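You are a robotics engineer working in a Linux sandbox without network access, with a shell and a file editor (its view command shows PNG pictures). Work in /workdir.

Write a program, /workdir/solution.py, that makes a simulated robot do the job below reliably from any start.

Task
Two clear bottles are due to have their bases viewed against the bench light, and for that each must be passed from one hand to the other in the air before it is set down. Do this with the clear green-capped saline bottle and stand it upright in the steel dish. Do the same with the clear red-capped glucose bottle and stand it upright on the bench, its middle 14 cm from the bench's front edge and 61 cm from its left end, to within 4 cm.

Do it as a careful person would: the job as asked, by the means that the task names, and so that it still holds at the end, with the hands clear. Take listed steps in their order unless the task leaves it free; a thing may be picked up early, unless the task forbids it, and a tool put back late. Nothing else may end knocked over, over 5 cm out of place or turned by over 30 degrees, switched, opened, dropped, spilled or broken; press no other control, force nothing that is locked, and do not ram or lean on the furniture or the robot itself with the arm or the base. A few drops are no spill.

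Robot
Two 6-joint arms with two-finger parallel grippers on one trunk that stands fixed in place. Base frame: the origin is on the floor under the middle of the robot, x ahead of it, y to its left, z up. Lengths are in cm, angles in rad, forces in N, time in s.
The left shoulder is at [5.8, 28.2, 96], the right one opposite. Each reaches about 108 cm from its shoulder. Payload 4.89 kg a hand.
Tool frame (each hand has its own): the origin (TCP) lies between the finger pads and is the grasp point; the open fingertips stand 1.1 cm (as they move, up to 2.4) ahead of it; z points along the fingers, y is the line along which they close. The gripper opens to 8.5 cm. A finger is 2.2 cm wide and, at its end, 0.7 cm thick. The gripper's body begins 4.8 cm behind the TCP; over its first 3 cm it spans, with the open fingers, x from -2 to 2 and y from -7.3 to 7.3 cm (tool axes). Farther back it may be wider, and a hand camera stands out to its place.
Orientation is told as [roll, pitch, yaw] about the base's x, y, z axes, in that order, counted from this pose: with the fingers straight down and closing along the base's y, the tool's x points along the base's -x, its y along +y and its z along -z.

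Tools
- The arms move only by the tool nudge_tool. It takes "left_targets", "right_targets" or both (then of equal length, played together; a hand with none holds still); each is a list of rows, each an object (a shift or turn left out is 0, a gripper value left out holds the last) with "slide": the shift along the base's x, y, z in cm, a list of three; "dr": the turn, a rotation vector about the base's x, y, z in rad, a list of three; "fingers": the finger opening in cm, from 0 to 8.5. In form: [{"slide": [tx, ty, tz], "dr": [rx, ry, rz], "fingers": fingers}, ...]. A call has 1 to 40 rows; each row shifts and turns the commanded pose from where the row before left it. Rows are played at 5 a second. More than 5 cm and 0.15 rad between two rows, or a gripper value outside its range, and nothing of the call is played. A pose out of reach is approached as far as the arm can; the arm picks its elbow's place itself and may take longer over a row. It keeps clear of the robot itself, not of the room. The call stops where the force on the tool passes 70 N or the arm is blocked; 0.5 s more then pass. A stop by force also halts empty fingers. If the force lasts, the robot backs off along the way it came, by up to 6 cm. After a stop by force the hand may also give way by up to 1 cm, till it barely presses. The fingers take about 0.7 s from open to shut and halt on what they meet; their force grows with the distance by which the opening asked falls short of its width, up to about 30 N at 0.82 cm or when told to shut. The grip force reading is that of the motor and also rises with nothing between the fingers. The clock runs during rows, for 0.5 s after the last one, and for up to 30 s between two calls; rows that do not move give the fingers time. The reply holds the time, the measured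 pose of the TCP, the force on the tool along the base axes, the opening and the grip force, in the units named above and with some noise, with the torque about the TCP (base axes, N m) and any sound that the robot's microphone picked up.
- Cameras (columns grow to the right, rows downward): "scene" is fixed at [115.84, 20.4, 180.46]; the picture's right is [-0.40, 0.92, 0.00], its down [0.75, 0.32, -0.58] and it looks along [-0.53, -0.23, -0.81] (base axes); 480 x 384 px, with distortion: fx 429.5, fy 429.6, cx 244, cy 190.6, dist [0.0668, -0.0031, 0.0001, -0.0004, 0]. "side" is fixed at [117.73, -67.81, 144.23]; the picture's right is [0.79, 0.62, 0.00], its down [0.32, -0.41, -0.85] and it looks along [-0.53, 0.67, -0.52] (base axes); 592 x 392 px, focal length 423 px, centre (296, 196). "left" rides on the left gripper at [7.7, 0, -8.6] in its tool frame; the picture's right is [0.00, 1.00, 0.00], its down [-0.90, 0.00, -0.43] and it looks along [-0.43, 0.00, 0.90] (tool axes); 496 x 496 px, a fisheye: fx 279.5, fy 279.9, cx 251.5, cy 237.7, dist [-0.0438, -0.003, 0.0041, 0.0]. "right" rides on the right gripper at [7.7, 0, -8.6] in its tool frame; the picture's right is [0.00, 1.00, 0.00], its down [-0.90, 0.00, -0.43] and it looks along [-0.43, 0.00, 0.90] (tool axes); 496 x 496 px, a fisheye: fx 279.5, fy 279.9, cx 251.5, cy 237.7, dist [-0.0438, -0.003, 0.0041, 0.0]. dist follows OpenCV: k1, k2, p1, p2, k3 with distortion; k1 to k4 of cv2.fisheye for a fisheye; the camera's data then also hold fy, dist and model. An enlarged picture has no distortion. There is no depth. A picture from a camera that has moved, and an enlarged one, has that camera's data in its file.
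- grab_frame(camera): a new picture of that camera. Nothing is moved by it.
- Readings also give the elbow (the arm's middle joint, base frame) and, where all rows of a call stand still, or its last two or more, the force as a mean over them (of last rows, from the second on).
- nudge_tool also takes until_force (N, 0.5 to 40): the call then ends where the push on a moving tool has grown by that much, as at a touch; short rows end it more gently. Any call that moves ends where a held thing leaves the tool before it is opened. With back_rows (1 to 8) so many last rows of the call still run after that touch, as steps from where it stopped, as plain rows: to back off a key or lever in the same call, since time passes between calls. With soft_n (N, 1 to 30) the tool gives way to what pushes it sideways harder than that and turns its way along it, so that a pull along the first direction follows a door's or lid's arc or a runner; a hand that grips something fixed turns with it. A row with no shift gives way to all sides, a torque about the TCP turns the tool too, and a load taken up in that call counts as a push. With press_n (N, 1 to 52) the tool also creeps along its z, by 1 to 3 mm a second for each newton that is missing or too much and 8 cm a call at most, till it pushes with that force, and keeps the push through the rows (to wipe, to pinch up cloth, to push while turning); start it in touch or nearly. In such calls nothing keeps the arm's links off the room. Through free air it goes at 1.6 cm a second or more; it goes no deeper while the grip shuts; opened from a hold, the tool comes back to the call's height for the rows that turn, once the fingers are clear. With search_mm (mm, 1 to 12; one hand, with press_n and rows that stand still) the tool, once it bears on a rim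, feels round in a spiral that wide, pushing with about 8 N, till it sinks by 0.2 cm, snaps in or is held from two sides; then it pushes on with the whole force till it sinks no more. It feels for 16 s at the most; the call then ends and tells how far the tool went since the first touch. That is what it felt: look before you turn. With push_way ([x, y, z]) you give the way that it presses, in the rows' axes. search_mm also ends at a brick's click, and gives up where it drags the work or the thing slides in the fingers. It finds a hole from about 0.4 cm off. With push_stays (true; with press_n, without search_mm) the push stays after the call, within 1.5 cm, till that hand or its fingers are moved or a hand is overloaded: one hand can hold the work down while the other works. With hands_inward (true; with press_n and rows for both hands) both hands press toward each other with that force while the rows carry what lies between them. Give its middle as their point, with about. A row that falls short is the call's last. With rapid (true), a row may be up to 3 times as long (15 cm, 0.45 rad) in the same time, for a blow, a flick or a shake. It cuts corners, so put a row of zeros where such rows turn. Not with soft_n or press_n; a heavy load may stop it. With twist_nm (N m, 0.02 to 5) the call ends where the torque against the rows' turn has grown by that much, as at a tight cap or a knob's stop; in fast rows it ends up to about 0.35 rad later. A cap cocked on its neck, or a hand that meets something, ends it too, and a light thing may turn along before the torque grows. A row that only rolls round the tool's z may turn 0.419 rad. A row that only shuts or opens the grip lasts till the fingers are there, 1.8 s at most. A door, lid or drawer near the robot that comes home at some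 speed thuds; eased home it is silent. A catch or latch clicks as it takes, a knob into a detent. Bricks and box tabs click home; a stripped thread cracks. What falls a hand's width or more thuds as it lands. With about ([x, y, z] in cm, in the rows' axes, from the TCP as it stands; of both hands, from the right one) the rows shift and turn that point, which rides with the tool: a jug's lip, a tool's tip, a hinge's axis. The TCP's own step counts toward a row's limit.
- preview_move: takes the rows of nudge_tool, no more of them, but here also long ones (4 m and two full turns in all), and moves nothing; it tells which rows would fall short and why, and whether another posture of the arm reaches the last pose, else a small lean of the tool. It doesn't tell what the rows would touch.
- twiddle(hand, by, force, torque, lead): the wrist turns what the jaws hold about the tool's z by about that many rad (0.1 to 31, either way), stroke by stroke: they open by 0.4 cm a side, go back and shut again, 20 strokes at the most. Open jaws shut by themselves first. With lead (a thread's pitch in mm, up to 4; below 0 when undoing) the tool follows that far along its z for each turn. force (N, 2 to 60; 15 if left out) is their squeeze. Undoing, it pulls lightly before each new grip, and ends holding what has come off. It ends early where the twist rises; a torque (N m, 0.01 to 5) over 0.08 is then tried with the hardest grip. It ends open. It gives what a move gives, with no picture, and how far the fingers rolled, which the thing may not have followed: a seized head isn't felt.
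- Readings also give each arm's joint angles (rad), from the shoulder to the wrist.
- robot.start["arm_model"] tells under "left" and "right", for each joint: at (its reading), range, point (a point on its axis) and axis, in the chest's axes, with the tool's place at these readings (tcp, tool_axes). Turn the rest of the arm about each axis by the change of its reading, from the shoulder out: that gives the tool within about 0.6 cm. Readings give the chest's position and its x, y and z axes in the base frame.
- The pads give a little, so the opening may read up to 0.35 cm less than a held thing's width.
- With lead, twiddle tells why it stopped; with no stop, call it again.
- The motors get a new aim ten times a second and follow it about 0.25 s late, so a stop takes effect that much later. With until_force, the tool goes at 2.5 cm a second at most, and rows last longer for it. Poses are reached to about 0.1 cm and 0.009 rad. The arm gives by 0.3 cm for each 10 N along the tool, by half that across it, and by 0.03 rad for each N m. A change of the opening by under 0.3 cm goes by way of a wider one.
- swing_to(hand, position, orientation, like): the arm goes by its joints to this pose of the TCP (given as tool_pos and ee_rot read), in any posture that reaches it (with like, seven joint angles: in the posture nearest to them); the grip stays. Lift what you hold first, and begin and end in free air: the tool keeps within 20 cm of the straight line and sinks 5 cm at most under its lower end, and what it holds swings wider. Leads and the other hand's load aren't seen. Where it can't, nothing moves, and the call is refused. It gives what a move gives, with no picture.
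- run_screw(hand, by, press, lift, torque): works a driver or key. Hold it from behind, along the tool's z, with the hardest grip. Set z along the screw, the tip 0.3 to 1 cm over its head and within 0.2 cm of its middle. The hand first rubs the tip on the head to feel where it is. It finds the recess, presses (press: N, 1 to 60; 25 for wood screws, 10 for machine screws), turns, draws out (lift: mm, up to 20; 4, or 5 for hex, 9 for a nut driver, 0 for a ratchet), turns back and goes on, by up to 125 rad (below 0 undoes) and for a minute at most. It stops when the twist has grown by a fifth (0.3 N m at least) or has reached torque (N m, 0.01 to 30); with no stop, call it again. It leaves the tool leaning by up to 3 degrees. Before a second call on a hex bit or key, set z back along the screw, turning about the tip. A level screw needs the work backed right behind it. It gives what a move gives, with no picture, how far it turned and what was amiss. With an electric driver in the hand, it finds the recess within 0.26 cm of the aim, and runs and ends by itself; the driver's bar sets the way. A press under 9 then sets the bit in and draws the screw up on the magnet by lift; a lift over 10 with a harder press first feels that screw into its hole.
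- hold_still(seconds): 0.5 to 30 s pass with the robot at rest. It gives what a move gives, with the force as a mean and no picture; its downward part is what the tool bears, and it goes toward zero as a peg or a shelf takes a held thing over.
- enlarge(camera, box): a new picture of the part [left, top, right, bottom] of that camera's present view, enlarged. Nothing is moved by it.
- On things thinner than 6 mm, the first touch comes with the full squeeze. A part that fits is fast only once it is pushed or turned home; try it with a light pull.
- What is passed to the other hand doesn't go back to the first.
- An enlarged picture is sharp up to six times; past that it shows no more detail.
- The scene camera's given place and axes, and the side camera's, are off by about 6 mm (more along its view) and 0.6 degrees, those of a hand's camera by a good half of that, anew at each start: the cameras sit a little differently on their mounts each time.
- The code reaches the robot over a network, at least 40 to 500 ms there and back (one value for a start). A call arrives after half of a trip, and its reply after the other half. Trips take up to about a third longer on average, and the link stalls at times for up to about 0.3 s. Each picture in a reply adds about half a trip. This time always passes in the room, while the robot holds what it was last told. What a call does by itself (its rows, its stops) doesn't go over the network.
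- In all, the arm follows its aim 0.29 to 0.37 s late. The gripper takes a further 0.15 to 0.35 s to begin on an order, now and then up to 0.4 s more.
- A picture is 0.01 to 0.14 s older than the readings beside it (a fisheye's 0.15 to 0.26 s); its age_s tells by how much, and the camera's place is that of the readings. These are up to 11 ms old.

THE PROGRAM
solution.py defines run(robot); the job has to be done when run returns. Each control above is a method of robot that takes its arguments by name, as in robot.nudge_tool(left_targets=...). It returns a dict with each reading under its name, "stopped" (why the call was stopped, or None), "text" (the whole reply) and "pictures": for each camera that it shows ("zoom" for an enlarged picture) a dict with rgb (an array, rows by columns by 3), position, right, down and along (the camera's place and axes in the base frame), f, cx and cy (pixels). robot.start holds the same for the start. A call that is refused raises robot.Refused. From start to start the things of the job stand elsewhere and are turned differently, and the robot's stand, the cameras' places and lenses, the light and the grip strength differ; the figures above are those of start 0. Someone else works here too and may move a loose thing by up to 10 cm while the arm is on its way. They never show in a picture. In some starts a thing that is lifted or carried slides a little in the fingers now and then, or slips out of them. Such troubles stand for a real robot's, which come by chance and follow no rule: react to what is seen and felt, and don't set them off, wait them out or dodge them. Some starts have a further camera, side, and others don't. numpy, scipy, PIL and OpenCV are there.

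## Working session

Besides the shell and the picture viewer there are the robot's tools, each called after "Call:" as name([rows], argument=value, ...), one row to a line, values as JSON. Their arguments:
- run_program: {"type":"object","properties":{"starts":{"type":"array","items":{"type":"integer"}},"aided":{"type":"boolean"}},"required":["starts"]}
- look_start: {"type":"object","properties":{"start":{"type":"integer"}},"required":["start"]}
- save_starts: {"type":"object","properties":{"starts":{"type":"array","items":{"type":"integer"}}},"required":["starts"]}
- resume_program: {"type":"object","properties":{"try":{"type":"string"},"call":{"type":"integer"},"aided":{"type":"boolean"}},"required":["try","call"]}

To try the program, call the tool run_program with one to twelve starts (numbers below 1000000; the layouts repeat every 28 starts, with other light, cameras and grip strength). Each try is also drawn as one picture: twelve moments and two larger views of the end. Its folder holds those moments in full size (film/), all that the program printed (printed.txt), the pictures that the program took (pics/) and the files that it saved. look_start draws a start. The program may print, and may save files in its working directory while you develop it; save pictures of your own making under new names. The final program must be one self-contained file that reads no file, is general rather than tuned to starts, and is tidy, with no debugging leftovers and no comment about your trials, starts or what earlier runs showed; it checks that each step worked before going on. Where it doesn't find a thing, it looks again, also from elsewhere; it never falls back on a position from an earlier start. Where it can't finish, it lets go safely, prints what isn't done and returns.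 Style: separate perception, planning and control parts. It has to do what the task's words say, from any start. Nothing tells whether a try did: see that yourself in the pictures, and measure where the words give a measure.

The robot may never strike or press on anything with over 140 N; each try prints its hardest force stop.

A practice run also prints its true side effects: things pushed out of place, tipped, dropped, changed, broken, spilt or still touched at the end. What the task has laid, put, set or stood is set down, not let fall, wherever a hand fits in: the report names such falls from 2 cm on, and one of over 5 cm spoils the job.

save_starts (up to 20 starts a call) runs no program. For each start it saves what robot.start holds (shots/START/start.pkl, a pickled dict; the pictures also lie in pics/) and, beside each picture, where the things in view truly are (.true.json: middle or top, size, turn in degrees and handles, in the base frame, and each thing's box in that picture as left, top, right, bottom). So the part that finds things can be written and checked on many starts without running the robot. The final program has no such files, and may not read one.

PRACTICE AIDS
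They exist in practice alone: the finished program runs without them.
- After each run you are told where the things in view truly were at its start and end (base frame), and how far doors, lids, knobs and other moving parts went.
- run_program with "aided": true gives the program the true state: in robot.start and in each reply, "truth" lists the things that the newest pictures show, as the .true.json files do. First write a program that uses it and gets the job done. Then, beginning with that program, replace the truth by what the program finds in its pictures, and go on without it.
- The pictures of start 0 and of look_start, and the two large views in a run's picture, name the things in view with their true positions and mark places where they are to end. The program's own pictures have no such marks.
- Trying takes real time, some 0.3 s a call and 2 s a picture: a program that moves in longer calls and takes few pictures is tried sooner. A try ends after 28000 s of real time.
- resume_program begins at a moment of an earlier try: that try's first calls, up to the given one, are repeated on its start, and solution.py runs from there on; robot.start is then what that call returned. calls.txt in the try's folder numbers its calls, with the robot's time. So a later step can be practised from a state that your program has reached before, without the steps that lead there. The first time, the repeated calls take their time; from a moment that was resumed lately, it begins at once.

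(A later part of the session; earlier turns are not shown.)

View /workdir/runs/025_start25/film.png

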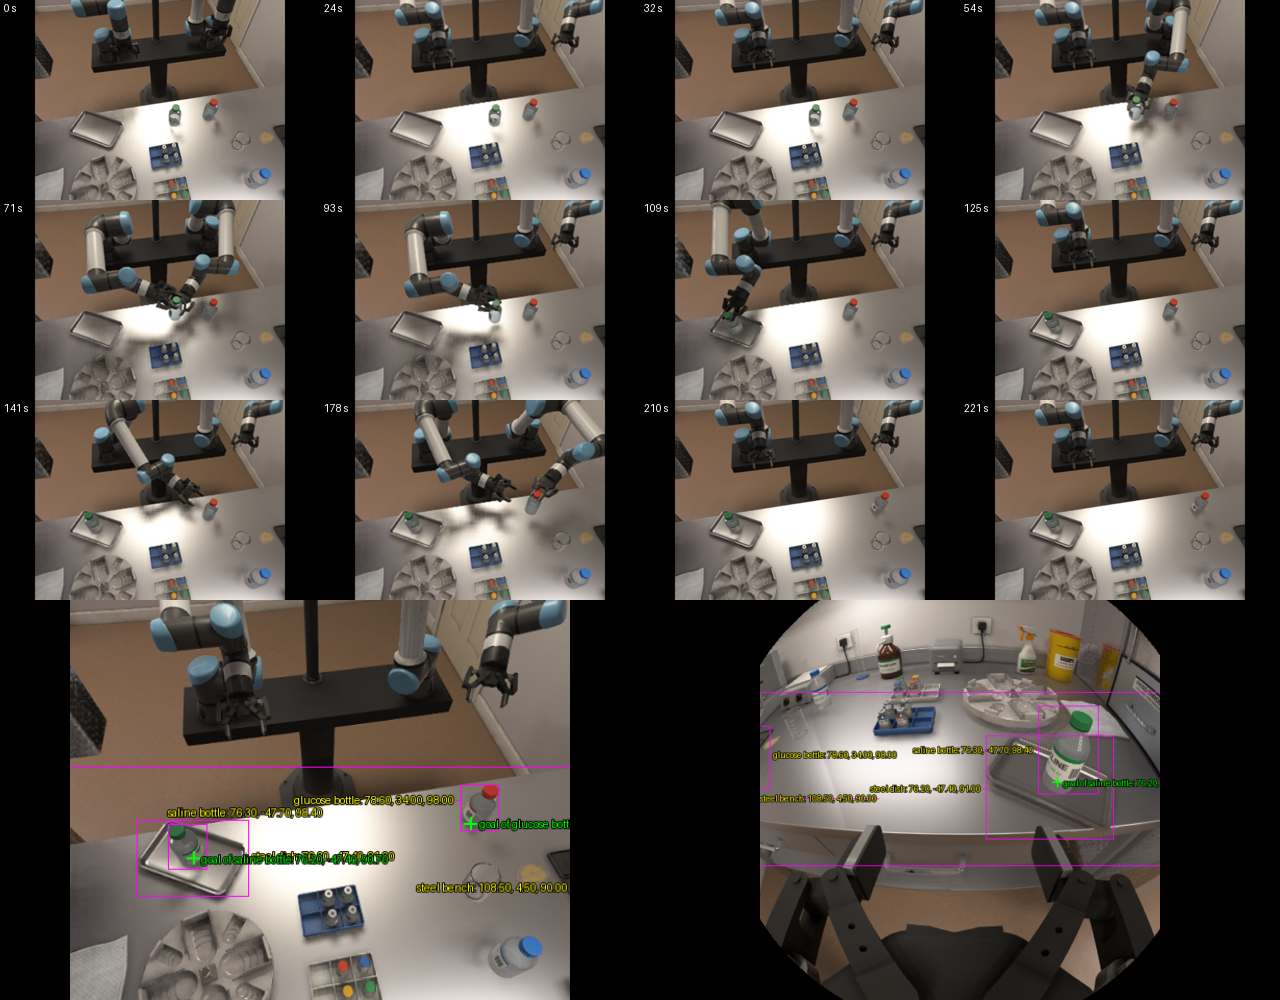

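Call:
run_program(starts=[200,201,202,203,204,205,206,207,208,209,210,211])

```text
start 200: the program ran to its end; ended at 216 s after 136 calls; force stops 0; side effects: none; picture: runs/026_start200/film.png
truly, at the start (base frame, cm): saline bottle middle [74.1, -6.4, 98.0], turned 132.0 degrees; steel dish middle [81.2, -34.2, 91.0], turned 178.0 degrees; glucose bottle middle [74.1, 13.4, 98.0], turned 125.0 degrees; steel bench top [108.5, 4.5, 90.0], turned -90.0 degrees
truly, at the end (base frame, cm): saline bottle middle [81.3, -34.3, 98.4], turned 61.0 degrees; steel dish middle [81.2, -34.2, 91.0], turned 178.0 degrees; glucose bottle middle [79.2, 33.8, 98.0], turned -173.0 degrees; steel bench top [108.5, 4.5, 90.0], turned -90.0 degrees
truly, parts that move: right bench drawer slides from 0 (shut) to 400 (open) mm: 0 at the start, 0 to 0 on the way, 0 at the end; left bench drawer slides from 0 (shut) to 400 (open) mm: 0 at the start, 0 to 0 on the way, 0 at the end; stop button slides from 0 (shut) to 5 (open) mm: -0 at the start, -0 to -0 on the way, -0 at the end
Done: the saline bottle was passed from hand to hand and stands in the steel dish.
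Done: the glucose bottle was passed from hand to hand and stands at its place on the bench.

start 201: the program ran to its end; ended at 197 s after 164 calls; force stops 0; side effects: none; picture: runs/026_start201/film.png
truly, at the start (base frame, cm): saline bottle middle [72.8, -8.2, 98.0], turned 123.0 degrees; steel dish middle [73.3, -46.5, 91.0], turned 169.0 degrees; glucose bottle middle [71.6, 8.3, 98.0], turned 36.0 degrees; steel bench top [103.5, -0.5, 90.0], turned -90.0 degrees
truly, at the end (base frame, cm): saline bottle middle [73.5, -46.8, 98.4], turned 22.0 degrees; steel dish middle [73.3, -46.5, 91.0], turned 169.0 degrees; glucose bottle middle [73.4, 28.9, 98.0], turned 95.0 degrees; steel bench top [103.5, -0.5, 90.0], turned -90.0 degrees; right bench drawer middle [78.6, -25.3, 77.2], slid to 0.0 (shut 0.0, open 40.0); wetted ampicillin vial middle [90.5, -18.0, 93.2], turned -100.0 degrees
truly, parts that move: right bench drawer slides from 0 (shut) to 400 (open) mm: 0 at the start, 0 to 0 on the way, 0 at the end; left bench drawer slides from 0 (shut) to 400 (open) mm: 0 at the start, 0 to 0 on the way, 0 at the end; stop button slides from 0 (shut) to 5 (open) mm: -0 at the start, -0 to -0 on the way, -0 at the end
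Trouble with the saline bottle: the saline bottle slipped in or out of the left hand.
Done: the saline bottle was passed from hand to hand and stands in the steel dish.
Done: the glucose bottle was passed from hand to hand and stands at its place on the bench.

start 202: the program ran to its end; ended at 165 s after 136 calls; force stops 0; side effects: none; picture: runs/026_start202/film.png
truly, at the start (base frame, cm): saline bottle middle [74.2, -4.5, 98.0], turned -70.0 degrees; steel dish middle [76.1, -40.3, 91.0], turned 87.0 degrees; glucose bottle middle [75.8, 16.5, 98.0], turned -40.0 degrees; steel bench top [108.5, 4.5, 90.0], turned -90.0 degrees
truly, at the end (base frame, cm): saline bottle middle [75.8, -40.7, 98.4], turned -158.0 degrees; steel dish middle [76.1, -40.3, 91.0], turned 87.0 degrees; glucose bottle middle [78.8, 34.1, 98.0], turned 21.0 degrees; steel bench top [108.5, 4.5, 90.0], turned -90.0 degrees
truly, parts that move: right bench drawer slides from 0 (shut) to 400 (open) mm: 0 at the start, 0 to 0 on the way, 0 at the end; left bench drawer slides from 0 (shut) to 400 (open) mm: 0 at the start, 0 to 0 on the way, 0 at the end; stop button slides from 0 (shut) to 5 (open) mm: -0 at the start, -0 to -0 on the way, -0 at the end
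Done: the saline bottle was passed from hand to hand and stands in the steel dish.
Done: the glucose bottle was passed from hand to hand and stands at its place on the bench.

start 203: the program ran to its end; ended at 192 s after 136 calls; force stops 0; side effects: none; picture: runs/026_start203/film.png
truly, at the start (base frame, cm): saline bottle middle [84.5, -5.4, 98.0], turned -16.0 degrees; steel dish middle [82.5, -33.7, 91.0], turned 12.0 degrees; glucose bottle middle [80.7, 16.6, 98.0], turned 79.0 degrees; steel bench top [113.5, 4.5, 90.0], turned -90.0 degrees
truly, at the end (base frame, cm): saline bottle middle [82.4, -33.7, 98.4], turned -92.0 degrees; steel dish middle [82.5, -33.7, 91.0], turned 12.0 degrees; glucose bottle middle [83.7, 34.2, 98.0], turned 144.0 degrees; steel bench top [113.5, 4.5, 90.0], turned -90.0 degrees; stop button middle [59.0, -63.9, 131.2], slid to -0.0 (shut 0.0, open 0.5)
truly, parts that move: stop button slides from 0 (shut) to 5 (open) mm: -0 at the start, -0 to -0 on the way, -0 at the end; right bench drawer slides from 0 (shut) to 400 (open) mm: 0 at the start, 0 to 0 on the way, 0 at the end; left bench drawer slides from 0 (shut) to 400 (open) mm: 0 at the start, 0 to 0 on the way, 0 at the end; speed dial turns from 0 (shut) to 90 (open) degrees: 0 at the start, 0 to 0 on the way, 0 at the end
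Done: the saline bottle was passed from hand to hand and stands in the steel dish.
Done: the glucose bottle was passed from hand to hand and stands at its place on the bench.

start 204: the program ran to its end; ended at 431 s after 299 calls; force stops 0; side effects: none; picture: runs/026_start204/film.png
truly, at the start (base frame, cm): saline bottle middle [82.7, -6.8, 98.0], turned 101.0 degrees; steel dish middle [79.8, -32.7, 91.0], turned -146.0 degrees; glucose bottle middle [83.2, 13.9, 98.0], turned 133.0 degrees; steel bench top [113.5, 4.5, 90.0], turned -90.0 degrees
truly, at the end (base frame, cm): saline bottle middle [79.6, -32.7, 98.4], turned 57.0 degrees; steel dish middle [79.8, -32.7, 91.0], turned -146.0 degrees; glucose bottle middle [83.7, 33.7, 98.0], turned -153.0 degrees; steel bench top [113.5, 4.5, 90.0], turned -90.0 degrees
truly, parts that move: right bench drawer slides from 0 (shut) to 400 (open) mm: 0 at the start, 0 to 0 on the way, 0 at the end; left bench drawer slides from 0 (shut) to 400 (open) mm: 0 at the start, 0 to 0 on the way, 0 at the end; stop button slides from 0 (shut) to 5 (open) mm: -0 at the start, -0 to -0 on the way, -0 at the end
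Trouble with the saline bottle: the right hand did not get there (stopped in row 9 (right hand): the held thing left the tool; the commanded pose is now the measured one).
Trouble with the saline bottle: the saline bottle slid too far in the right hand.
Trouble with the saline bottle: the saline bottle slipped in or out of the right hand.
Could not put the saline bottle down: the right hand did not get there (stopped in row 1 (right hand): the held thing left the tool; the commanded pose is now the measured one).
Trouble with the saline bottle: the saline bottle slipped in or out of the right hand.
Could not free the right hand: the right hand did not get there (stopped in row 1 (right hand): the held thing left the tool; the commanded pose is now the measured one).
Trouble with the glucose bottle: the glucose bottle slipped in or out of the right hand.
Trouble with the glucose bottle: the right hand did not get there (stopped in row 7 (right hand): the held thing left the tool; the commanded pose is now the measured one).
Done: the saline bottle was passed from hand to hand and stands in the steel dish.
Done: the glucose bottle was passed from hand to hand and stands at its place on the bench.

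start 205: the program ran to its end; ended at 212 s after 162 calls; force stops 0; side effects: none; picture: runs/026_start205/film.png
truly, at the start (base frame, cm): saline bottle middle [84.0, -1.0, 98.0], turned -27.0 degrees; steel dish middle [81.2, -22.5, 91.0], turned 173.0 degrees; glucose bottle middle [84.7, 19.6, 98.0], turned -83.0 degrees; steel bench top [113.5, 9.5, 90.0], turned -90.0 degrees
truly, at the end (base frame, cm): saline bottle middle [81.4, -22.5, 98.4], turned -92.0 degrees; steel dish middle [81.2, -22.5, 91.0], turned 173.0 degrees; glucose bottle middle [84.1, 38.7, 98.0], turned -12.0 degrees; steel bench top [113.5, 9.5, 90.0], turned -90.0 degrees
truly, parts that move: speed dial turns from 0 (shut) to 90 (open) degrees: 0 at the start, 0 to 0 on the way, 0 at the end; main switch turns from 0 (shut) to 90 (open) degrees: 90 at the start, 90 to 90 on the way, 90 at the end; right bench drawer slides from 0 (shut) to 400 (open) mm: 0 at the start, 0 to 0 on the way, 0 at the end; left bench drawer slides from 0 (shut) to 400 (open) mm: 0 at the start, 0 to 0 on the way, 0 at the end; stop button slides from 0 (shut) to 5 (open) mm: -0 at the start, -0 to -0 on the way, -0 at the end
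Trouble with the glucose bottle: the glucose bottle slipped in or out of the right hand.
Done: the saline bottle was passed from hand to hand and stands in the steel dish.
Done: the glucose bottle was passed from hand to hand and stands at its place on the bench.

start 206: the program ran to its end; ended at 164 s after 136 calls; force stops 0; side effects: none; picture: runs/026_start206/film.png
truly, at the start (base frame, cm): saline bottle middle [79.3, -3.7, 98.0], turned -72.0 degrees; steel dish middle [75.3, -33.7, 91.0], turned -144.0 degrees; glucose bottle middle [81.5, 14.0, 98.0], turned 62.0 degrees; steel bench top [108.5, 4.5, 90.0], turned -90.0 degrees
truly, at the end (base frame, cm): saline bottle middle [74.8, -33.7, 98.4], turned -146.0 degrees; steel dish middle [75.3, -33.7, 91.0], turned -144.0 degrees; glucose bottle middle [78.9, 34.0, 98.0], turned 128.0 degrees; steel bench top [108.5, 4.5, 90.0], turned -90.0 degrees
truly, parts that move: right bench drawer slides from 0 (shut) to 400 (open) mm: 0 at the start, 0 to 0 on the way, 0 at the end; left bench drawer slides from 0 (shut) to 400 (open) mm: 0 at the start, 0 to 0 on the way, 0 at the end; stop button slides from 0 (shut) to 5 (open) mm: -0 at the start, -0 to -0 on the way, -0 at the end
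Done: the saline bottle was passed from hand to hand and stands in the steel dish.
Done: the glucose bottle was passed from hand to hand and stands at its place on the bench.

start 207: the program ran to its end; ended at 177 s after 137 calls; force stops 0; side effects: none; picture: runs/026_start207/film.png
truly, at the start (base frame, cm): saline bottle middle [79.0, -6.9, 98.0], turned 17.0 degrees; steel dish middle [74.9, -28.6, 91.0], turned -11.0 degrees; glucose bottle middle [81.4, 15.9, 98.0], turned 155.0 degrees; steel bench top [108.5, 4.5, 90.0], turned -90.0 degrees; left bench drawer middle [83.6, 30.3, 77.2], slid to 0.0 (shut 0.0, open 40.0)
truly, at the end (base frame, cm): saline bottle middle [75.1, -28.5, 98.4], turned -46.0 degrees; steel dish middle [74.9, -28.6, 91.0], turned -12.0 degrees; glucose bottle middle [78.9, 34.0, 98.0], turned -141.0 degrees; steel bench top [108.5, 4.5, 90.0], turned -90.0 degrees
truly, parts that move: left bench drawer slides from 0 (shut) to 400 (open) mm: 0 at the start, 0 to 0 on the way, 0 at the end; right bench drawer slides from 0 (shut) to 400 (open) mm: 0 at the start, 0 to 0 on the way, 0 at the end; stop button slides from 0 (shut) to 5 (open) mm: -0 at the start, -0 to -0 on the way, -0 at the end
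Done: the saline bottle was passed from hand to hand and stands in the steel dish.
Done: the glucose bottle was passed from hand to hand and stands at its place on the bench.

start 208: the program ran to its end; ended at 188 s after 163 calls; force stops 0; side effects: none; picture: runs/026_start208/film.png
truly, at the start (base frame, cm): saline bottle middle [79.1, -6.4, 98.0], turned 76.0 degrees; steel dish middle [82.1, -36.0, 91.0], turned -14.0 degrees; glucose bottle middle [78.6, 14.5, 98.0], turned -139.0 degrees; steel bench top [113.5, 4.5, 90.0], turned -90.0 degrees
truly, at the end (base frame, cm): saline bottle middle [82.0, -35.9, 98.4], turned -3.0 degrees; steel dish middle [82.1, -36.0, 91.0], turned -14.0 degrees; glucose bottle middle [83.7, 34.2, 98.0], turned -74.0 degrees; steel bench top [113.5, 4.5, 90.0], turned -90.0 degrees
truly, parts that move: right bench drawer slides from 0 (shut) to 400 (open) mm: 0 at the start, 0 to 0 on the way, 0 at the end; left bench drawer slides from 0 (shut) to 400 (open) mm: 0 at the start, 0 to 0 on the way, 0 at the end; stop button slides from 0 (shut) to 5 (open) mm: -0 at the start, -0 to -0 on the way, -0 at the end
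Trouble with the saline bottle: the saline bottle slid too far in the left hand.
Done: the saline bottle was passed from hand to hand and stands in the steel dish.
Done: the glucose bottle was passed from hand to hand and stands at its place on the bench.

start 209: the program ran to its end; ended at 158 s after 138 calls; force stops 0; side effects: none; picture: runs/026_start209/film.png
truly, at the start (base frame, cm): saline bottle middle [81.3, -10.8, 98.0], turned 165.0 degrees; steel dish middle [79.8, -31.2, 91.0], turned -26.0 degrees; glucose bottle middle [81.4, 9.1, 98.0], turned 93.0 degrees; steel bench top [113.5, -0.5, 90.0], turned -90.0 degrees
truly, at the end (base frame, cm): saline bottle middle [79.3, -30.8, 98.4], turned 106.0 degrees; steel dish middle [79.8, -31.2, 91.0], turned -26.0 degrees; glucose bottle middle [83.6, 29.1, 98.0], turned 157.0 degrees; steel bench top [113.5, -0.5, 90.0], turned -90.0 degrees
truly, parts that move: right bench drawer slides from 0 (shut) to 400 (open) mm: 0 at the start, 0 to 0 on the way, 0 at the end; left bench drawer slides from 0 (shut) to 400 (open) mm: 0 at the start, 0 to 0 on the way, 0 at the end; stop button slides from 0 (shut) to 5 (open) mm: -0 at the start, -0 to -0 on the way, -0 at the end
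Done: the saline bottle was passed from hand to hand and stands in the steel dish.
Done: the glucose bottle was passed from hand to hand and stands at its place on the bench.

start 210: the program ran to its end; ended at 217 s after 162 calls; force stops 0; side effects: none; picture: runs/026_start210/film.png
truly, at the start (base frame, cm): saline bottle middle [79.6, -3.9, 98.0], turned 134.0 degrees; steel dish middle [75.0, -42.3, 91.0], turned 164.0 degrees; glucose bottle middle [81.2, 13.2, 98.0], turned 158.0 degrees; steel bench top [108.5, 4.5, 90.0], turned -90.0 degrees
truly, at the end (base frame, cm): saline bottle middle [75.4, -42.5, 98.4], turned 43.0 degrees; steel dish middle [75.0, -42.3, 91.0], turned 164.0 degrees; glucose bottle middle [78.2, 33.7, 98.0], turned -136.0 degrees; steel bench top [108.5, 4.5, 90.0], turned -90.0 degrees
truly, parts that move: right bench drawer slides from 0 (shut) to 400 (open) mm: 0 at the start, 0 to 0 on the way, 0 at the end; left bench drawer slides from 0 (shut) to 400 (open) mm: 0 at the start, 0 to 0 on the way, 0 at the end; stop button slides from 0 (shut) to 5 (open) mm: -0 at the start, -0 to -0 on the way, -0 at the end
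Trouble with the saline bottle: the saline bottle slipped in or out of the left hand.
Done: the saline bottle was passed from hand to hand and stands in the steel dish.
Done: the glucose bottle was passed from hand to hand and stands at its place on the bench.

start 211: the program ran to its end; ended at 180 s after 136 calls; force stops 0; side effects: none; picture: runs/026_start211/film.png
truly, at the start (base frame, cm): saline bottle middle [72.6, -6.3, 98.0], turned -140.0 degrees; steel dish middle [70.1, -26.2, 91.0], turned 2.0 degrees; glucose bottle middle [75.7, 14.0, 98.0], turned -84.0 degrees; steel bench top [103.5, 4.5, 90.0], turned -90.0 degrees
truly, at the end (base frame, cm): saline bottle middle [70.2, -25.7, 98.4], turned 163.0 degrees; steel dish middle [70.1, -26.2, 91.0], turned 2.0 degrees; glucose bottle middle [73.8, 34.2, 98.0], turned -21.0 degrees; steel bench top [103.5, 4.5, 90.0], turned -90.0 degrees; right bench drawer middle [78.6, -20.3, 77.2], slid to 0.0 (shut 0.0, open 40.0)
truly, parts that move: right bench drawer slides from 0 (shut) to 400 (open) mm: 0 at the start, 0 to 0 on the way, 0 at the end; left bench drawer slides from 0 (shut) to 400 (open) mm: 0 at the start, 0 to 0 on the way, 0 at the end; stop button slides from 0 (shut) to 5 (open) mm: -0 at the start, -0 to -0 on the way, -0 at the end
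Done: the saline bottle was passed from hand to hand and stands in the steel dish.
Done: the glucose bottle was passed from hand to hand and stands at its place on the bench.
```

```bash
cd /workdir && cmp solution.py dev/solution_v025_clean.py && echo "solution.py is the file that ran" && python3 - <<'E'
import numpy as np
R={200:((81.3,-34.3,98.4),(81.2,-34.2),(79.2,33.8,98.0),(108.5,4.5)),
201:((73.5,-46.8,98.4),(73.3,-46.5),(73.4,28.9,98.0),(103.5,-0.5)),
202:((75.8,-40.7,98.4),(76.1,-40.3),(78.8,34.1,98.0),(108.5,4.5)),
203:((82.4,-33.7,98.4),(82.5,-33.7),(83.7,34.2,98.0),(113.5,4.5)),
204:((79.6,-32.7,98.4),(79.8,-32.7),(83.7,33.7,98.0),(113.5,4.5)),
205:((81.4,-22.5,98.4),(81.2,-22.5),(84.1,38.7,98.0),(113.5,9.5)),
206:((74.8,-33.7,98.4),(75.3,-33.7),(78.9,34.0,98.0),(108.5,4.5)),
207:((75.1,-28.5,98.4),(74.9,-28.6),(78.9,34.0,98.0),(108.5,4.5)),
208:((82.0,-35.9,98.4),(82.1,-36.0),(83.7,34.2,98.0),(113.5,4.5)),
209:((79.3,-30.8,98.4),(79.8,-31.2),(83.6,29.1,98.0),(113.5,-0.5)),
210:((75.4,-42.5,98.4),(75.0,-42.3),(78.2,33.7,98.0),(108.5,4.5)),
211:((70.2,-25.7,98.4),(70.1,-26.2),(73.8,34.2,98.0),(103.5,4.5))}
for k,(s,d,g,t) in R.items():
    f,l=g[0]-(t[0]-43.5),t[1]+90.5-g[1]
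    print(k,'saline off dish middle %.1f'%np.hypot(s[0]-d[0],s[1]-d[1]),'| glucose front %.1f left %.1f miss %.1f'%(f,l,np.hypot(f-14,l-61)))
E
ls runs/026_start204; head -3 runs/026_start204/calls.txt | cut -c1-200; grep -nE "stop|thud" runs/026_start204/calls.txt | cut -c1-200 | head -20
```

```text
solution.py is the file that ran
200 saline off dish middle 0.1 | glucose front 14.2 left 61.2 miss 0.3
201 saline off dish middle 0.4 | glucose front 13.4 left 61.1 miss 0.6
202 saline off dish middle 0.5 | glucose front 13.8 left 60.9 miss 0.2
203 saline off dish middle 0.1 | glucose front 13.7 left 60.8 miss 0.4
204 saline off dish middle 0.2 | glucose front 13.7 left 61.3 miss 0.4
205 saline off dish middle 0.2 | glucose front 14.1 left 61.3 miss 0.3
206 saline off dish middle 0.5 | glucose front 13.9 left 61.0 miss 0.1
207 saline off dish middle 0.2 | glucose front 13.9 left 61.0 miss 0.1
208 saline off dish middle 0.1 | glucose front 13.7 left 60.8 miss 0.4
209 saline off dish middle 0.6 | glucose front 13.6 left 60.9 miss 0.4
210 saline off dish middle 0.4 | glucose front 13.2 left 61.3 miss 0.9
211 saline off dish middle 0.5 | glucose front 13.8 left 60.8 miss 0.3
calls.txt
film
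film.png
pics
printed.txt
solution.py
1 3.1 s nudge_tool
2 7.8 s swing_to
3 14.0 s nudge_tool
```

View /workdir/runs/026_start204/film.png

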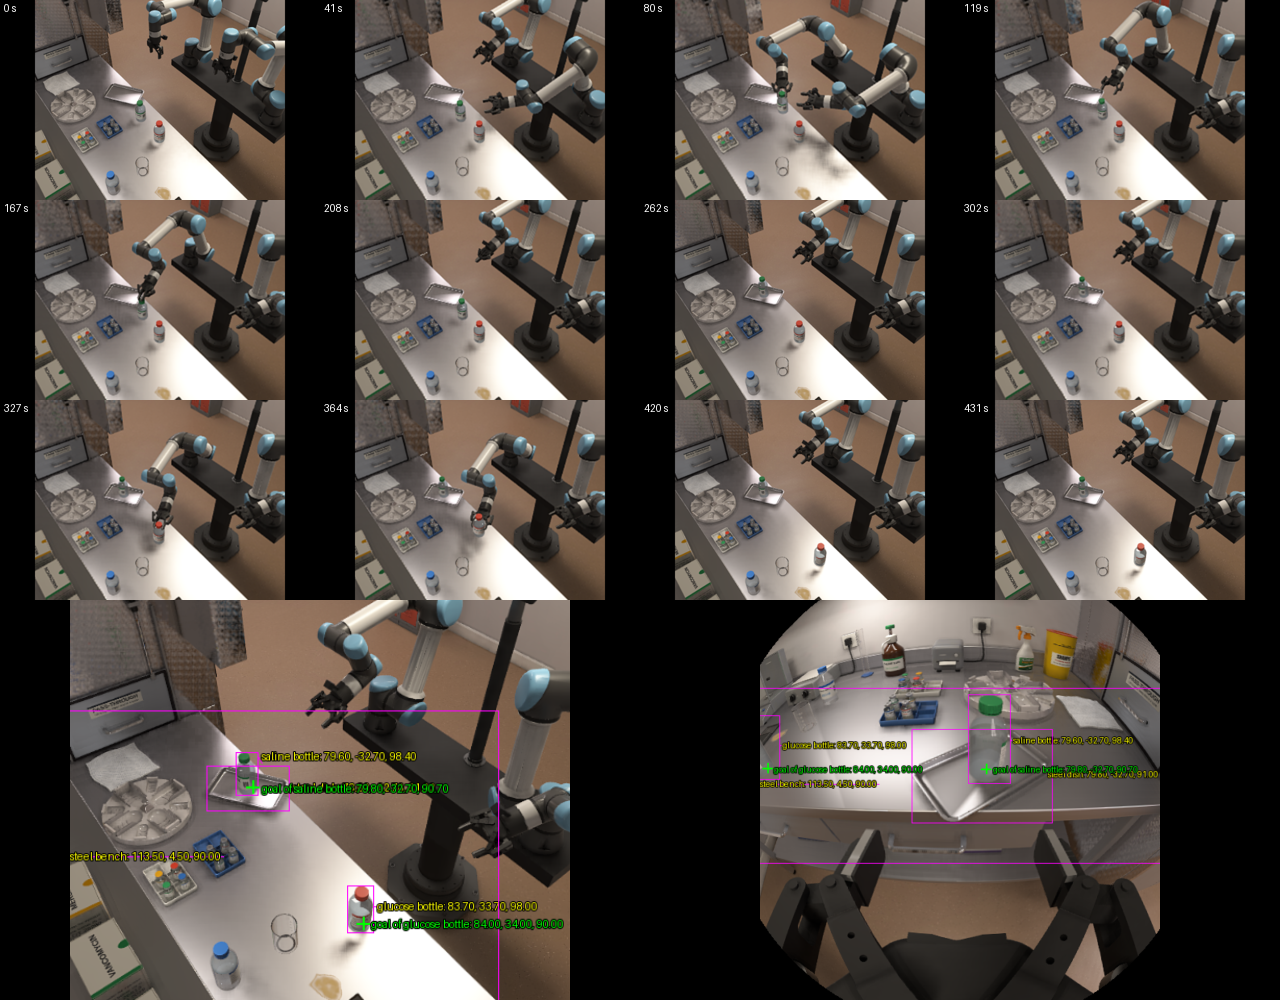

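Call:
run_program(starts=[212,213,214,215,216,217,218,219])

```text
start 212: the program ran to its end; ended at 210 s after 163 calls; force stops 0; side effects: none; picture: runs/027_start212/film.png
truly, at the start (base frame, cm): saline bottle middle [68.2, -0.7, 98.0], turned 44.0 degrees; steel dish middle [70.4, -22.3, 91.0], turned -37.0 degrees; glucose bottle middle [68.9, 18.8, 98.0], turned -128.0 degrees; steel bench top [103.5, 9.5, 90.0], turned -90.0 degrees; wetted ampicillin vial middle [90.5, -8.0, 93.2], turned -100.0 degrees
truly, at the end (base frame, cm): saline bottle middle [70.6, -21.8, 98.4], turned -11.0 degrees; steel dish middle [70.4, -22.3, 91.0], turned -37.0 degrees; glucose bottle middle [74.0, 38.8, 98.0], turned -101.0 degrees; steel bench top [103.5, 9.5, 90.0], turned -90.0 degrees; left bench drawer middle [78.6, 35.3, 77.2], slid to 0.0 (shut 0.0, open 40.0)
truly, parts that move: left bench drawer slides from 0 (shut) to 400 (open) mm: 0 at the start, 0 to 0 on the way, 0 at the end; right bench drawer slides from 0 (shut) to 400 (open) mm: 0 at the start, 0 to 0 on the way, 0 at the end; stop button slides from 0 (shut) to 5 (open) mm: -0 at the start, -0 to -0 on the way, -0 at the end; speed dial turns from 0 (shut) to 90 (open) degrees: 0 at the start, 0 to 0 on the way, 0 at the end
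Trouble with the glucose bottle: the left hand did not get there (stopped in row 4 (left hand): the held thing left the tool; the commanded pose is now the measured one).
Done: the saline bottle was passed from hand to hand and stands in the steel dish.
Done: the glucose bottle was passed from hand to hand and stands at its place on the bench.

start 213: the program ran to its end; ended at 182 s after 136 calls; force stops 0; side effects: none; picture: runs/027_start213/film.png
truly, at the start (base frame, cm): saline bottle middle [83.9, -11.9, 98.0], turned 153.0 degrees; steel dish middle [81.6, -34.6, 91.0], turned 170.0 degrees; glucose bottle middle [80.5, 10.5, 98.0], turned -50.0 degrees; steel bench top [113.5, -0.5, 90.0], turned -90.0 degrees
truly, at the end (base frame, cm): saline bottle middle [81.6, -34.9, 98.4], turned 79.0 degrees; steel dish middle [81.6, -34.6, 91.0], turned 170.0 degrees; glucose bottle middle [83.1, 28.7, 98.0], turned 13.0 degrees; steel bench top [113.5, -0.5, 90.0], turned -90.0 degrees
truly, parts that move: right bench drawer slides from 0 (shut) to 400 (open) mm: 0 at the start, 0 to 0 on the way, 0 at the end; left bench drawer slides from 0 (shut) to 400 (open) mm: 0 at the start, 0 to 0 on the way, 0 at the end
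Done: the saline bottle was passed from hand to hand and stands in the steel dish.
Done: the glucose bottle was passed from hand to hand and stands at its place on the bench.

start 214: the program ran to its end; ended at 162 s after 136 calls; force stops 0; side effects: none; picture: runs/027_start214/film.png
truly, at the start (base frame, cm): saline bottle middle [82.0, 0.0, 98.0], turned -90.0 degrees; steel dish middle [81.1, -34.4, 91.0], turned 30.0 degrees; glucose bottle middle [85.1, 20.2, 98.0], turned -38.0 degrees; steel bench top [113.5, 9.5, 90.0], turned -90.0 degrees; stop button middle [59.0, -58.9, 131.2], slid to -0.0 (shut 0.0, open 0.5)
truly, at the end (base frame, cm): saline bottle middle [81.4, -34.3, 98.4], turned -179.0 degrees; steel dish middle [81.1, -34.4, 91.0], turned 30.0 degrees; glucose bottle middle [84.1, 39.0, 98.0], turned 30.0 degrees; steel bench top [113.5, 9.5, 90.0], turned -90.0 degrees; stop button middle [59.0, -58.9, 131.2], slid to -0.0 (shut 0.0, open 0.5)
truly, parts that move: stop button slides from 0 (shut) to 5 (open) mm: -0 at the start, -0 to -0 on the way, -0 at the end; right bench drawer slides from 0 (shut) to 400 (open) mm: 0 at the start, 0 to 0 on the way, 0 at the end; left bench drawer slides from 0 (shut) to 400 (open) mm: 0 at the start, 0 to 0 on the way, 0 at the end; speed dial turns from 0 (shut) to 90 (open) degrees: 0 at the start, 0 to 0 on the way, 0 at the end
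Done: the saline bottle was passed from hand to hand and stands in the steel dish.
Done: the glucose bottle was passed from hand to hand and stands at its place on the bench.

start 215: the program ran to its end; ended at 248 s after 218 calls; force stops 0; side effects: none; picture: runs/027_start215/film.png
truly, at the start (base frame, cm): saline bottle middle [82.0, -10.0, 98.0], turned -90.0 degrees; steel dish middle [78.2, -29.8, 91.0], turned -162.0 degrees; glucose bottle middle [78.7, 9.5, 98.0], turned -38.0 degrees; steel bench top [113.5, -0.5, 90.0], turned -90.0 degrees
truly, at the end (base frame, cm): saline bottle middle [77.9, -29.5, 98.4], turned -159.0 degrees; steel dish middle [78.2, -29.8, 91.0], turned -162.0 degrees; glucose bottle middle [83.9, 29.0, 98.0], turned -3.0 degrees; steel bench top [113.5, -0.5, 90.0], turned -90.0 degrees
truly, parts that move: right bench drawer slides from 0 (shut) to 400 (open) mm: 0 at the start, 0 to 0 on the way, 0 at the end; left bench drawer slides from 0 (shut) to 400 (open) mm: 0 at the start, 0 to 0 on the way, 0 at the end
Trouble with the glucose bottle: the glucose bottle slid too far in the right hand.
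Trouble with the glucose bottle: the glucose bottle slipped in or out of the left hand.
Could not put the glucose bottle down: the left hand did not get there (stopped in row 1 (left hand): the held thing left the tool; the commanded pose is now the measured one).
Trouble with the glucose bottle: the glucose bottle slipped in or out of the left hand.
Could not free the left hand: the left hand did not get there (stopped in row 1 (left hand): the held thing left the tool; the commanded pose is now the measured one).
Done: the saline bottle was passed from hand to hand and stands in the steel dish.
Done: the glucose bottle was passed from hand to hand and stands at its place on the bench.

start 216: the program ran to its end; ended at 154 s after 136 calls; force stops 0; side effects: none; picture: runs/027_start216/film.png
truly, at the start (base frame, cm): saline bottle middle [72.0, -10.0, 98.0], turned -90.0 degrees; steel dish middle [72.2, -31.1, 91.0], turned -5.0 degrees; glucose bottle middle [74.3, 8.3, 98.0], turned 139.0 degrees; steel bench top [103.5, -0.5, 90.0], turned -90.0 degrees
truly, at the end (base frame, cm): saline bottle middle [72.2, -31.2, 98.4], turned -149.0 degrees; steel dish middle [72.2, -31.1, 91.0], turned -5.0 degrees; glucose bottle middle [73.6, 29.1, 98.0], turned -161.0 degrees; steel bench top [103.5, -0.5, 90.0], turned -90.0 degrees; right bench drawer middle [78.6, -25.3, 77.2], slid to 0.0 (shut 0.0, open 40.0); wetted ampicillin vial middle [90.5, -18.0, 93.2], turned -100.0 degrees
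truly, parts that move: right bench drawer slides from 0 (shut) to 400 (open) mm: 0 at the start, 0 to 0 on the way, 0 at the end; left bench drawer slides from 0 (shut) to 400 (open) mm: 0 at the start, 0 to 0 on the way, 0 at the end
Done: the saline bottle was passed from hand to hand and stands in the steel dish.
Done: the glucose bottle was passed from hand to hand and stands at its place on the bench.

start 217: the program ran to its end; ended at 199 s after 136 calls; force stops 0; side effects: none; picture: runs/027_start217/film.png
truly, at the start (base frame, cm): saline bottle middle [84.2, -6.2, 98.0], turned 153.0 degrees; steel dish middle [75.3, -43.5, 91.0], turned -13.0 degrees; glucose bottle middle [80.0, 16.3, 98.0], turned -27.0 degrees; steel bench top [108.5, 4.5, 90.0], turned -90.0 degrees; stop button middle [54.0, -63.9, 131.2], slid to -0.0 (shut 0.0, open 0.5); speed dial middle [53.5, -64.5, 139.0], turned to 0.0 degrees (shut 0.0, open 90.0); main switch middle [53.5, -72.1, 131.2], turned to 90.0 degrees (shut 0.0, open 90.0)
truly, at the end (base frame, cm): saline bottle middle [75.4, -43.2, 98.4], turned 45.0 degrees; steel dish middle [75.3, -43.5, 91.0], turned -13.0 degrees; glucose bottle middle [78.7, 34.3, 98.0], turned 36.0 degrees; steel bench top [108.5, 4.5, 90.0], turned -90.0 degrees
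truly, parts that move: stop button slides from 0 (shut) to 5 (open) mm: -0 at the start, -0 to -0 on the way, -0 at the end; speed dial turns from 0 (shut) to 90 (open) degrees: 0 at the start, 0 to 0 on the way, 0 at the end; main switch turns from 0 (shut) to 90 (open) degrees: 90 at the start, 90 to 90 on the way, 90 at the end; right bench drawer slides from 0 (shut) to 400 (open) mm: 0 at the start, 0 to 0 on the way, 0 at the end; left bench drawer slides from 0 (shut) to 400 (open) mm: 0 at the start, 0 to 0 on the way, 0 at the end
Done: the saline bottle was passed from hand to hand and stands in the steel dish.
Done: the glucose bottle was passed from hand to hand and stands at its place on the bench.

start 218: the program ran to its end; ended at 216 s after 136 calls; force stops 0; side effects: none; picture: runs/027_start218/film.png
truly, at the start (base frame, cm): saline bottle middle [69.3, -6.5, 98.0], turned 84.0 degrees; steel dish middle [69.0, -38.2, 91.0], turned -176.0 degrees; glucose bottle middle [71.6, 13.8, 98.0], turned 20.0 degrees; steel bench top [103.5, 4.5, 90.0], turned -90.0 degrees
truly, at the end (base frame, cm): saline bottle middle [69.0, -38.2, 98.4], turned 0.0 degrees; steel dish middle [69.0, -38.2, 91.0], turned -176.0 degrees; glucose bottle middle [73.5, 34.0, 98.0], turned 79.0 degrees; steel bench top [103.5, 4.5, 90.0], turned -90.0 degrees; stop button middle [49.0, -63.9, 131.2], slid to -0.0 (shut 0.0, open 0.5); right bench drawer middle [78.6, -20.3, 77.2], slid to 0.0 (shut 0.0, open 40.0)
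truly, parts that move: stop button slides from 0 (shut) to 5 (open) mm: -0 at the start, -0 to -0 on the way, -0 at the end; right bench drawer slides from 0 (shut) to 400 (open) mm: 0 at the start, 0 to 0 on the way, 0 at the end; left bench drawer slides from 0 (shut) to 400 (open) mm: 0 at the start, 0 to 0 on the way, 0 at the end
Done: the saline bottle was passed from hand to hand and stands in the steel dish.
Done: the glucose bottle was passed from hand to hand and stands at its place on the bench.

start 219: the program ran to its end; ended at 277 s after 191 calls; force stops 0; side effects: none; picture: runs/027_start219/film.png
truly, at the start (base frame, cm): saline bottle middle [79.5, 0.7, 98.0], turned -15.0 degrees; steel dish middle [79.5, -26.7, 91.0], turned -87.0 degrees; glucose bottle middle [80.9, 20.1, 98.0], turned -163.0 degrees; steel bench top [113.5, 9.5, 90.0], turned -90.0 degrees; stop button middle [59.0, -58.9, 131.2], slid to -0.0 (shut 0.0, open 0.5)
truly, at the end (base frame, cm): saline bottle middle [79.4, -26.8, 98.4], turned -87.0 degrees; steel dish middle [79.5, -26.7, 91.0], turned -87.0 degrees; glucose bottle middle [83.4, 38.9, 98.0], turned -122.0 degrees; steel bench top [113.5, 9.5, 90.0], turned -90.0 degrees
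truly, parts that move: stop button slides from 0 (shut) to 5 (open) mm: -0 at the start, -0 to -0 on the way, -0 at the end; speed dial turns from 0 (shut) to 90 (open) degrees: 0 at the start, 0 to 0 on the way, 0 at the end; main switch turns from 0 (shut) to 90 (open) degrees: 90 at the start, 90 to 90 on the way, 90 at the end; right bench drawer slides from 0 (shut) to 400 (open) mm: 0 at the start, 0 to 0 on the way, 0 at the end; left bench drawer slides from 0 (shut) to 400 (open) mm: 0 at the start, 0 to 0 on the way, 0 at the end
Trouble with the glucose bottle: the glucose bottle slipped in or out of the right hand.
Trouble with the glucose bottle: the left hand did not get there (stopped in row 16 (left hand): the held thing left the tool; the commanded pose is now the measured one).
Done: the saline bottle was passed from hand to hand and stands in the steel dish.
Done: the glucose bottle was passed from hand to hand and stands at its place on the bench.
```

Call:
run_program(starts=[220,221,222,223,224,225,226,227])

```text
start 220: the program ran to its end; ended at 186 s after 136 calls; force stops 0; side effects: none; picture: runs/028_start220/film.png
truly, at the start (base frame, cm): saline bottle middle [77.1, -5.6, 98.0], turned -148.0 degrees; steel dish middle [77.9, -33.7, 91.0], turned 168.0 degrees; glucose bottle middle [80.8, 15.9, 98.0], turned -83.0 degrees; steel bench top [108.5, 4.5, 90.0], turned -90.0 degrees
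truly, at the end (base frame, cm): saline bottle middle [77.9, -34.0, 98.4], turned 138.0 degrees; steel dish middle [77.9, -33.7, 91.0], turned 167.0 degrees; glucose bottle middle [78.3, 33.6, 98.0], turned -18.0 degrees; steel bench top [108.5, 4.5, 90.0], turned -90.0 degrees
truly, parts that move: right bench drawer slides from 0 (shut) to 400 (open) mm: 0 at the start, 0 to 0 on the way, 0 at the end; left bench drawer slides from 0 (shut) to 400 (open) mm: 0 at the start, 0 to 0 on the way, 0 at the end; stop button slides from 0 (shut) to 5 (open) mm: -0 at the start, -0 to -0 on the way, -0 at the end
Done: the saline bottle was passed from hand to hand and stands in the steel dish.
Done: the glucose bottle was passed from hand to hand and stands at its place on the bench.

start 221: the program ran to its end; ended at 267 s after 192 calls; force stops 0; side effects: none; picture: runs/028_start221/film.png
truly, at the start (base frame, cm): saline bottle middle [79.6, -4.0, 98.0], turned -54.0 degrees; steel dish middle [76.2, -47.4, 91.0], turned 149.0 degrees; glucose bottle middle [79.7, 16.3, 98.0], turned -133.0 degrees; steel bench top [108.5, 4.5, 90.0], turned -90.0 degrees
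truly, at the end (base frame, cm): saline bottle middle [76.0, -47.9, 98.4], turned -166.0 degrees; steel dish middle [76.2, -47.4, 91.0], turned 149.0 degrees; glucose bottle middle [78.7, 33.8, 98.0], turned -76.0 degrees; steel bench top [108.5, 4.5, 90.0], turned -90.0 degrees
truly, parts that move: right bench drawer slides from 0 (shut) to 400 (open) mm: 0 at the start, 0 to 0 on the way, 0 at the end; left bench drawer slides from 0 (shut) to 400 (open) mm: 0 at the start, 0 to 0 on the way, 0 at the end; side shutter slides from 0 (shut) to 235 (open) mm: 0 at the start, 0 to 0 on the way, 0 at the end; stop button slides from 0 (shut) to 5 (open) mm: -0 at the start, -0 to -0 on the way, -0 at the end
Trouble with the glucose bottle: the glucose bottle slid too far in the right hand.
Trouble with the glucose bottle: the left hand did not get there (stopped in row 17 (left hand): the held thing left the tool; the commanded pose is now the measured one).
Done: the saline bottle was passed from hand to hand and stands in the steel dish.
Done: the glucose bottle was passed from hand to hand and stands at its place on the bench.

start 222: the program ran to its end; ended at 204 s after 136 calls; force stops 0; side effects: none; picture: runs/028_start222/film.png
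truly, at the start (base frame, cm): saline bottle middle [79.4, -9.9, 98.0], turned 68.0 degrees; steel dish middle [74.8, -47.1, 91.0], turned 27.0 degrees; glucose bottle middle [82.9, 10.0, 98.0], turned -103.0 degrees; steel bench top [108.5, -0.5, 90.0], turned -90.0 degrees; stop button middle [54.0, -68.9, 131.2], slid to -0.0 (shut 0.0, open 0.5); wetted ampicillin vial middle [95.5, -18.0, 93.2], turned -100.0 degrees
truly, at the end (base frame, cm): saline bottle middle [74.8, -47.1, 98.4], turned -25.0 degrees; steel dish middle [74.8, -47.1, 91.0], turned 27.0 degrees; glucose bottle middle [78.7, 29.3, 98.0], turned -38.0 degrees; steel bench top [108.5, -0.5, 90.0], turned -90.0 degrees
truly, parts that move: stop button slides from 0 (shut) to 5 (open) mm: -0 at the start, -0 to -0 on the way, -0 at the end; right bench drawer slides from 0 (shut) to 400 (open) mm: 0 at the start, 0 to 0 on the way, 0 at the end; left bench drawer slides from 0 (shut) to 400 (open) mm: 0 at the start, 0 to 0 on the way, 0 at the end
Done: the saline bottle was passed from hand to hand and stands in the steel dish.
Done: the glucose bottle was passed from hand to hand and stands at its place on the bench.

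start 223: the program ran to its end; ended at 159 s after 138 calls; force stops 0; side effects: none; picture: runs/028_start223/film.png
truly, at the start (base frame, cm): saline bottle middle [85.3, -5.3, 98.0], turned -38.0 degrees; steel dish middle [85.2, -28.4, 91.0], turned 178.0 degrees; glucose bottle middle [82.2, 13.6, 98.0], turned 163.0 degrees; steel bench top [113.5, 4.5, 90.0], turned -90.0 degrees
truly, at the end (base frame, cm): saline bottle middle [85.0, -28.6, 98.4], turned -105.0 degrees; steel dish middle [85.2, -28.4, 91.0], turned 178.0 degrees; glucose bottle middle [83.6, 34.1, 98.0], turned -132.0 degrees; steel bench top [113.5, 4.5, 90.0], turned -90.0 degrees
truly, parts that move: right bench drawer slides from 0 (shut) to 400 (open) mm: 0 at the start, 0 to 0 on the way, 0 at the end; left bench drawer slides from 0 (shut) to 400 (open) mm: 0 at the start, 0 to 0 on the way, 0 at the end; stop button slides from 0 (shut) to 5 (open) mm: -0 at the start, -0 to -0 on the way, -0 at the end
Done: the saline bottle was passed from hand to hand and stands in the steel dish.
Done: the glucose bottle was passed from hand to hand and stands at its place on the bench.

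start 224: the program ran to its end; ended at 216 s after 136 calls; force stops 0; side effects: none; picture: runs/028_start224/film.png
truly, at the start (base frame, cm): saline bottle middle [75.5, -4.8, 98.0], turned 142.0 degrees; steel dish middle [79.3, -25.6, 91.0], turned -175.0 degrees; glucose bottle middle [77.6, 15.8, 98.0], turned 180.0 degrees; steel bench top [108.5, 4.5, 90.0], turned -90.0 degrees
truly, at the end (base frame, cm): saline bottle middle [79.1, -25.6, 98.4], turned 78.0 degrees; steel dish middle [79.3, -25.6, 91.0], turned -175.0 degrees; glucose bottle middle [79.2, 34.2, 98.0], turned -121.0 degrees; steel bench top [108.5, 4.5, 90.0], turned -90.0 degrees
truly, parts that move: right bench drawer slides from 0 (shut) to 400 (open) mm: 0 at the start, 0 to 0 on the way, 0 at the end; left bench drawer slides from 0 (shut) to 400 (open) mm: 0 at the start, 0 to 0 on the way, 0 at the end; stop button slides from 0 (shut) to 5 (open) mm: -0 at the start, -0 to -0 on the way, -0 at the end; stirrer plate stir dial turns from 0 (shut) to 180 (open) degrees: 0 at the start, 0 to 0 on the way, 0 at the end
Done: the saline bottle was passed from hand to hand and stands in the steel dish.
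Done: the glucose bottle was passed from hand to hand and stands at its place on the bench.

start 225: the program ran to its end; ended at 160 s after 136 calls; force stops 0; side effects: none; picture: runs/028_start225/film.png
truly, at the start (base frame, cm): saline bottle middle [77.9, -8.8, 98.0], turned 84.0 degrees; steel dish middle [77.0, -43.0, 91.0], turned -13.0 degrees; glucose bottle middle [80.4, 10.7, 98.0], turned -28.0 degrees; steel bench top [108.5, -0.5, 90.0], turned -90.0 degrees
truly, at the end (base frame, cm): saline bottle middle [77.4, -42.8, 98.4], turned 1.0 degrees; steel dish middle [77.0, -43.0, 91.0], turned -13.0 degrees; glucose bottle middle [78.5, 29.0, 98.0], turned 35.0 degrees; steel bench top [108.5, -0.5, 90.0], turned -90.0 degrees
truly, parts that move: left bench drawer slides from 0 (shut) to 400 (open) mm: 0 at the start, 0 to 0 on the way, 0 at the end; right bench drawer slides from 0 (shut) to 400 (open) mm: 0 at the start, 0 to 0 on the way, 0 at the end
Done: the saline bottle was passed from hand to hand and stands in the steel dish.
Done: the glucose bottle was passed from hand to hand and stands at its place on the bench.

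start 226: the program ran to its end; ended at 162 s after 139 calls; force stops 0; side effects: none; picture: runs/028_start226/film.png
truly, at the start (base frame, cm): saline bottle middle [77.5, -8.9, 98.0], turned -138.0 degrees; steel dish middle [74.8, -35.0, 91.0], turned -83.0 degrees; glucose bottle middle [74.2, 10.9, 98.0], turned 25.0 degrees; steel bench top [108.5, -0.5, 90.0], turned -90.0 degrees
truly, at the end (base frame, cm): saline bottle middle [75.2, -34.7, 98.4], turned 152.0 degrees; steel dish middle [74.8, -35.0, 91.0], turned -83.0 degrees; glucose bottle middle [79.2, 29.1, 98.0], turned 86.0 degrees; steel bench top [108.5, -0.5, 90.0], turned -90.0 degrees
truly, parts that move: right bench drawer slides from 0 (shut) to 400 (open) mm: 0 at the start, 0 to 0 on the way, 0 at the end; left bench drawer slides from 0 (shut) to 400 (open) mm: 0 at the start, 0 to 0 on the way, 0 at the end
Done: the saline bottle was passed from hand to hand and stands in the steel dish.
Done: the glucose bottle was passed from hand to hand and stands at its place on the bench.

start 227: the program ran to its end; ended at 201 s after 137 calls; force stops 0; side effects: none; picture: runs/028_start227/film.png
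truly, at the start (base frame, cm): saline bottle middle [72.3, -0.6, 98.0], turned -11.0 degrees; steel dish middle [73.0, -33.0, 91.0], turned 19.0 degrees; glucose bottle middle [75.9, 21.6, 98.0], turned 79.0 degrees; steel bench top [108.5, 9.5, 90.0], turned -90.0 degrees
truly, at the end (base frame, cm): saline bottle middle [72.9, -33.0, 98.4], turned -95.0 degrees; steel dish middle [73.0, -33.0, 91.0], turned 19.0 degrees; glucose bottle middle [78.5, 38.7, 98.0], turned 142.0 degrees; steel bench top [108.5, 9.5, 90.0], turned -90.0 degrees; speed dial middle [53.5, -59.5, 139.0], turned to 0.0 degrees (shut 0.0, open 90.0)
truly, parts that move: speed dial turns from 0 (shut) to 90 (open) degrees: 0 at the start, 0 to 0 on the way, 0 at the end; right bench drawer slides from 0 (shut) to 400 (open) mm: 0 at the start, 0 to 0 on the way, 0 at the end; left bench drawer slides from 0 (shut) to 400 (open) mm: 0 at the start, 0 to 0 on the way, 0 at the end; stop button slides from 0 (shut) to 5 (open) mm: -0 at the start, -0 to -0 on the way, -0 at the end
Done: the saline bottle was passed from hand to hand and stands in the steel dish.
Done: the glucose bottle was passed from hand to hand and stands at its place on the bench.
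```

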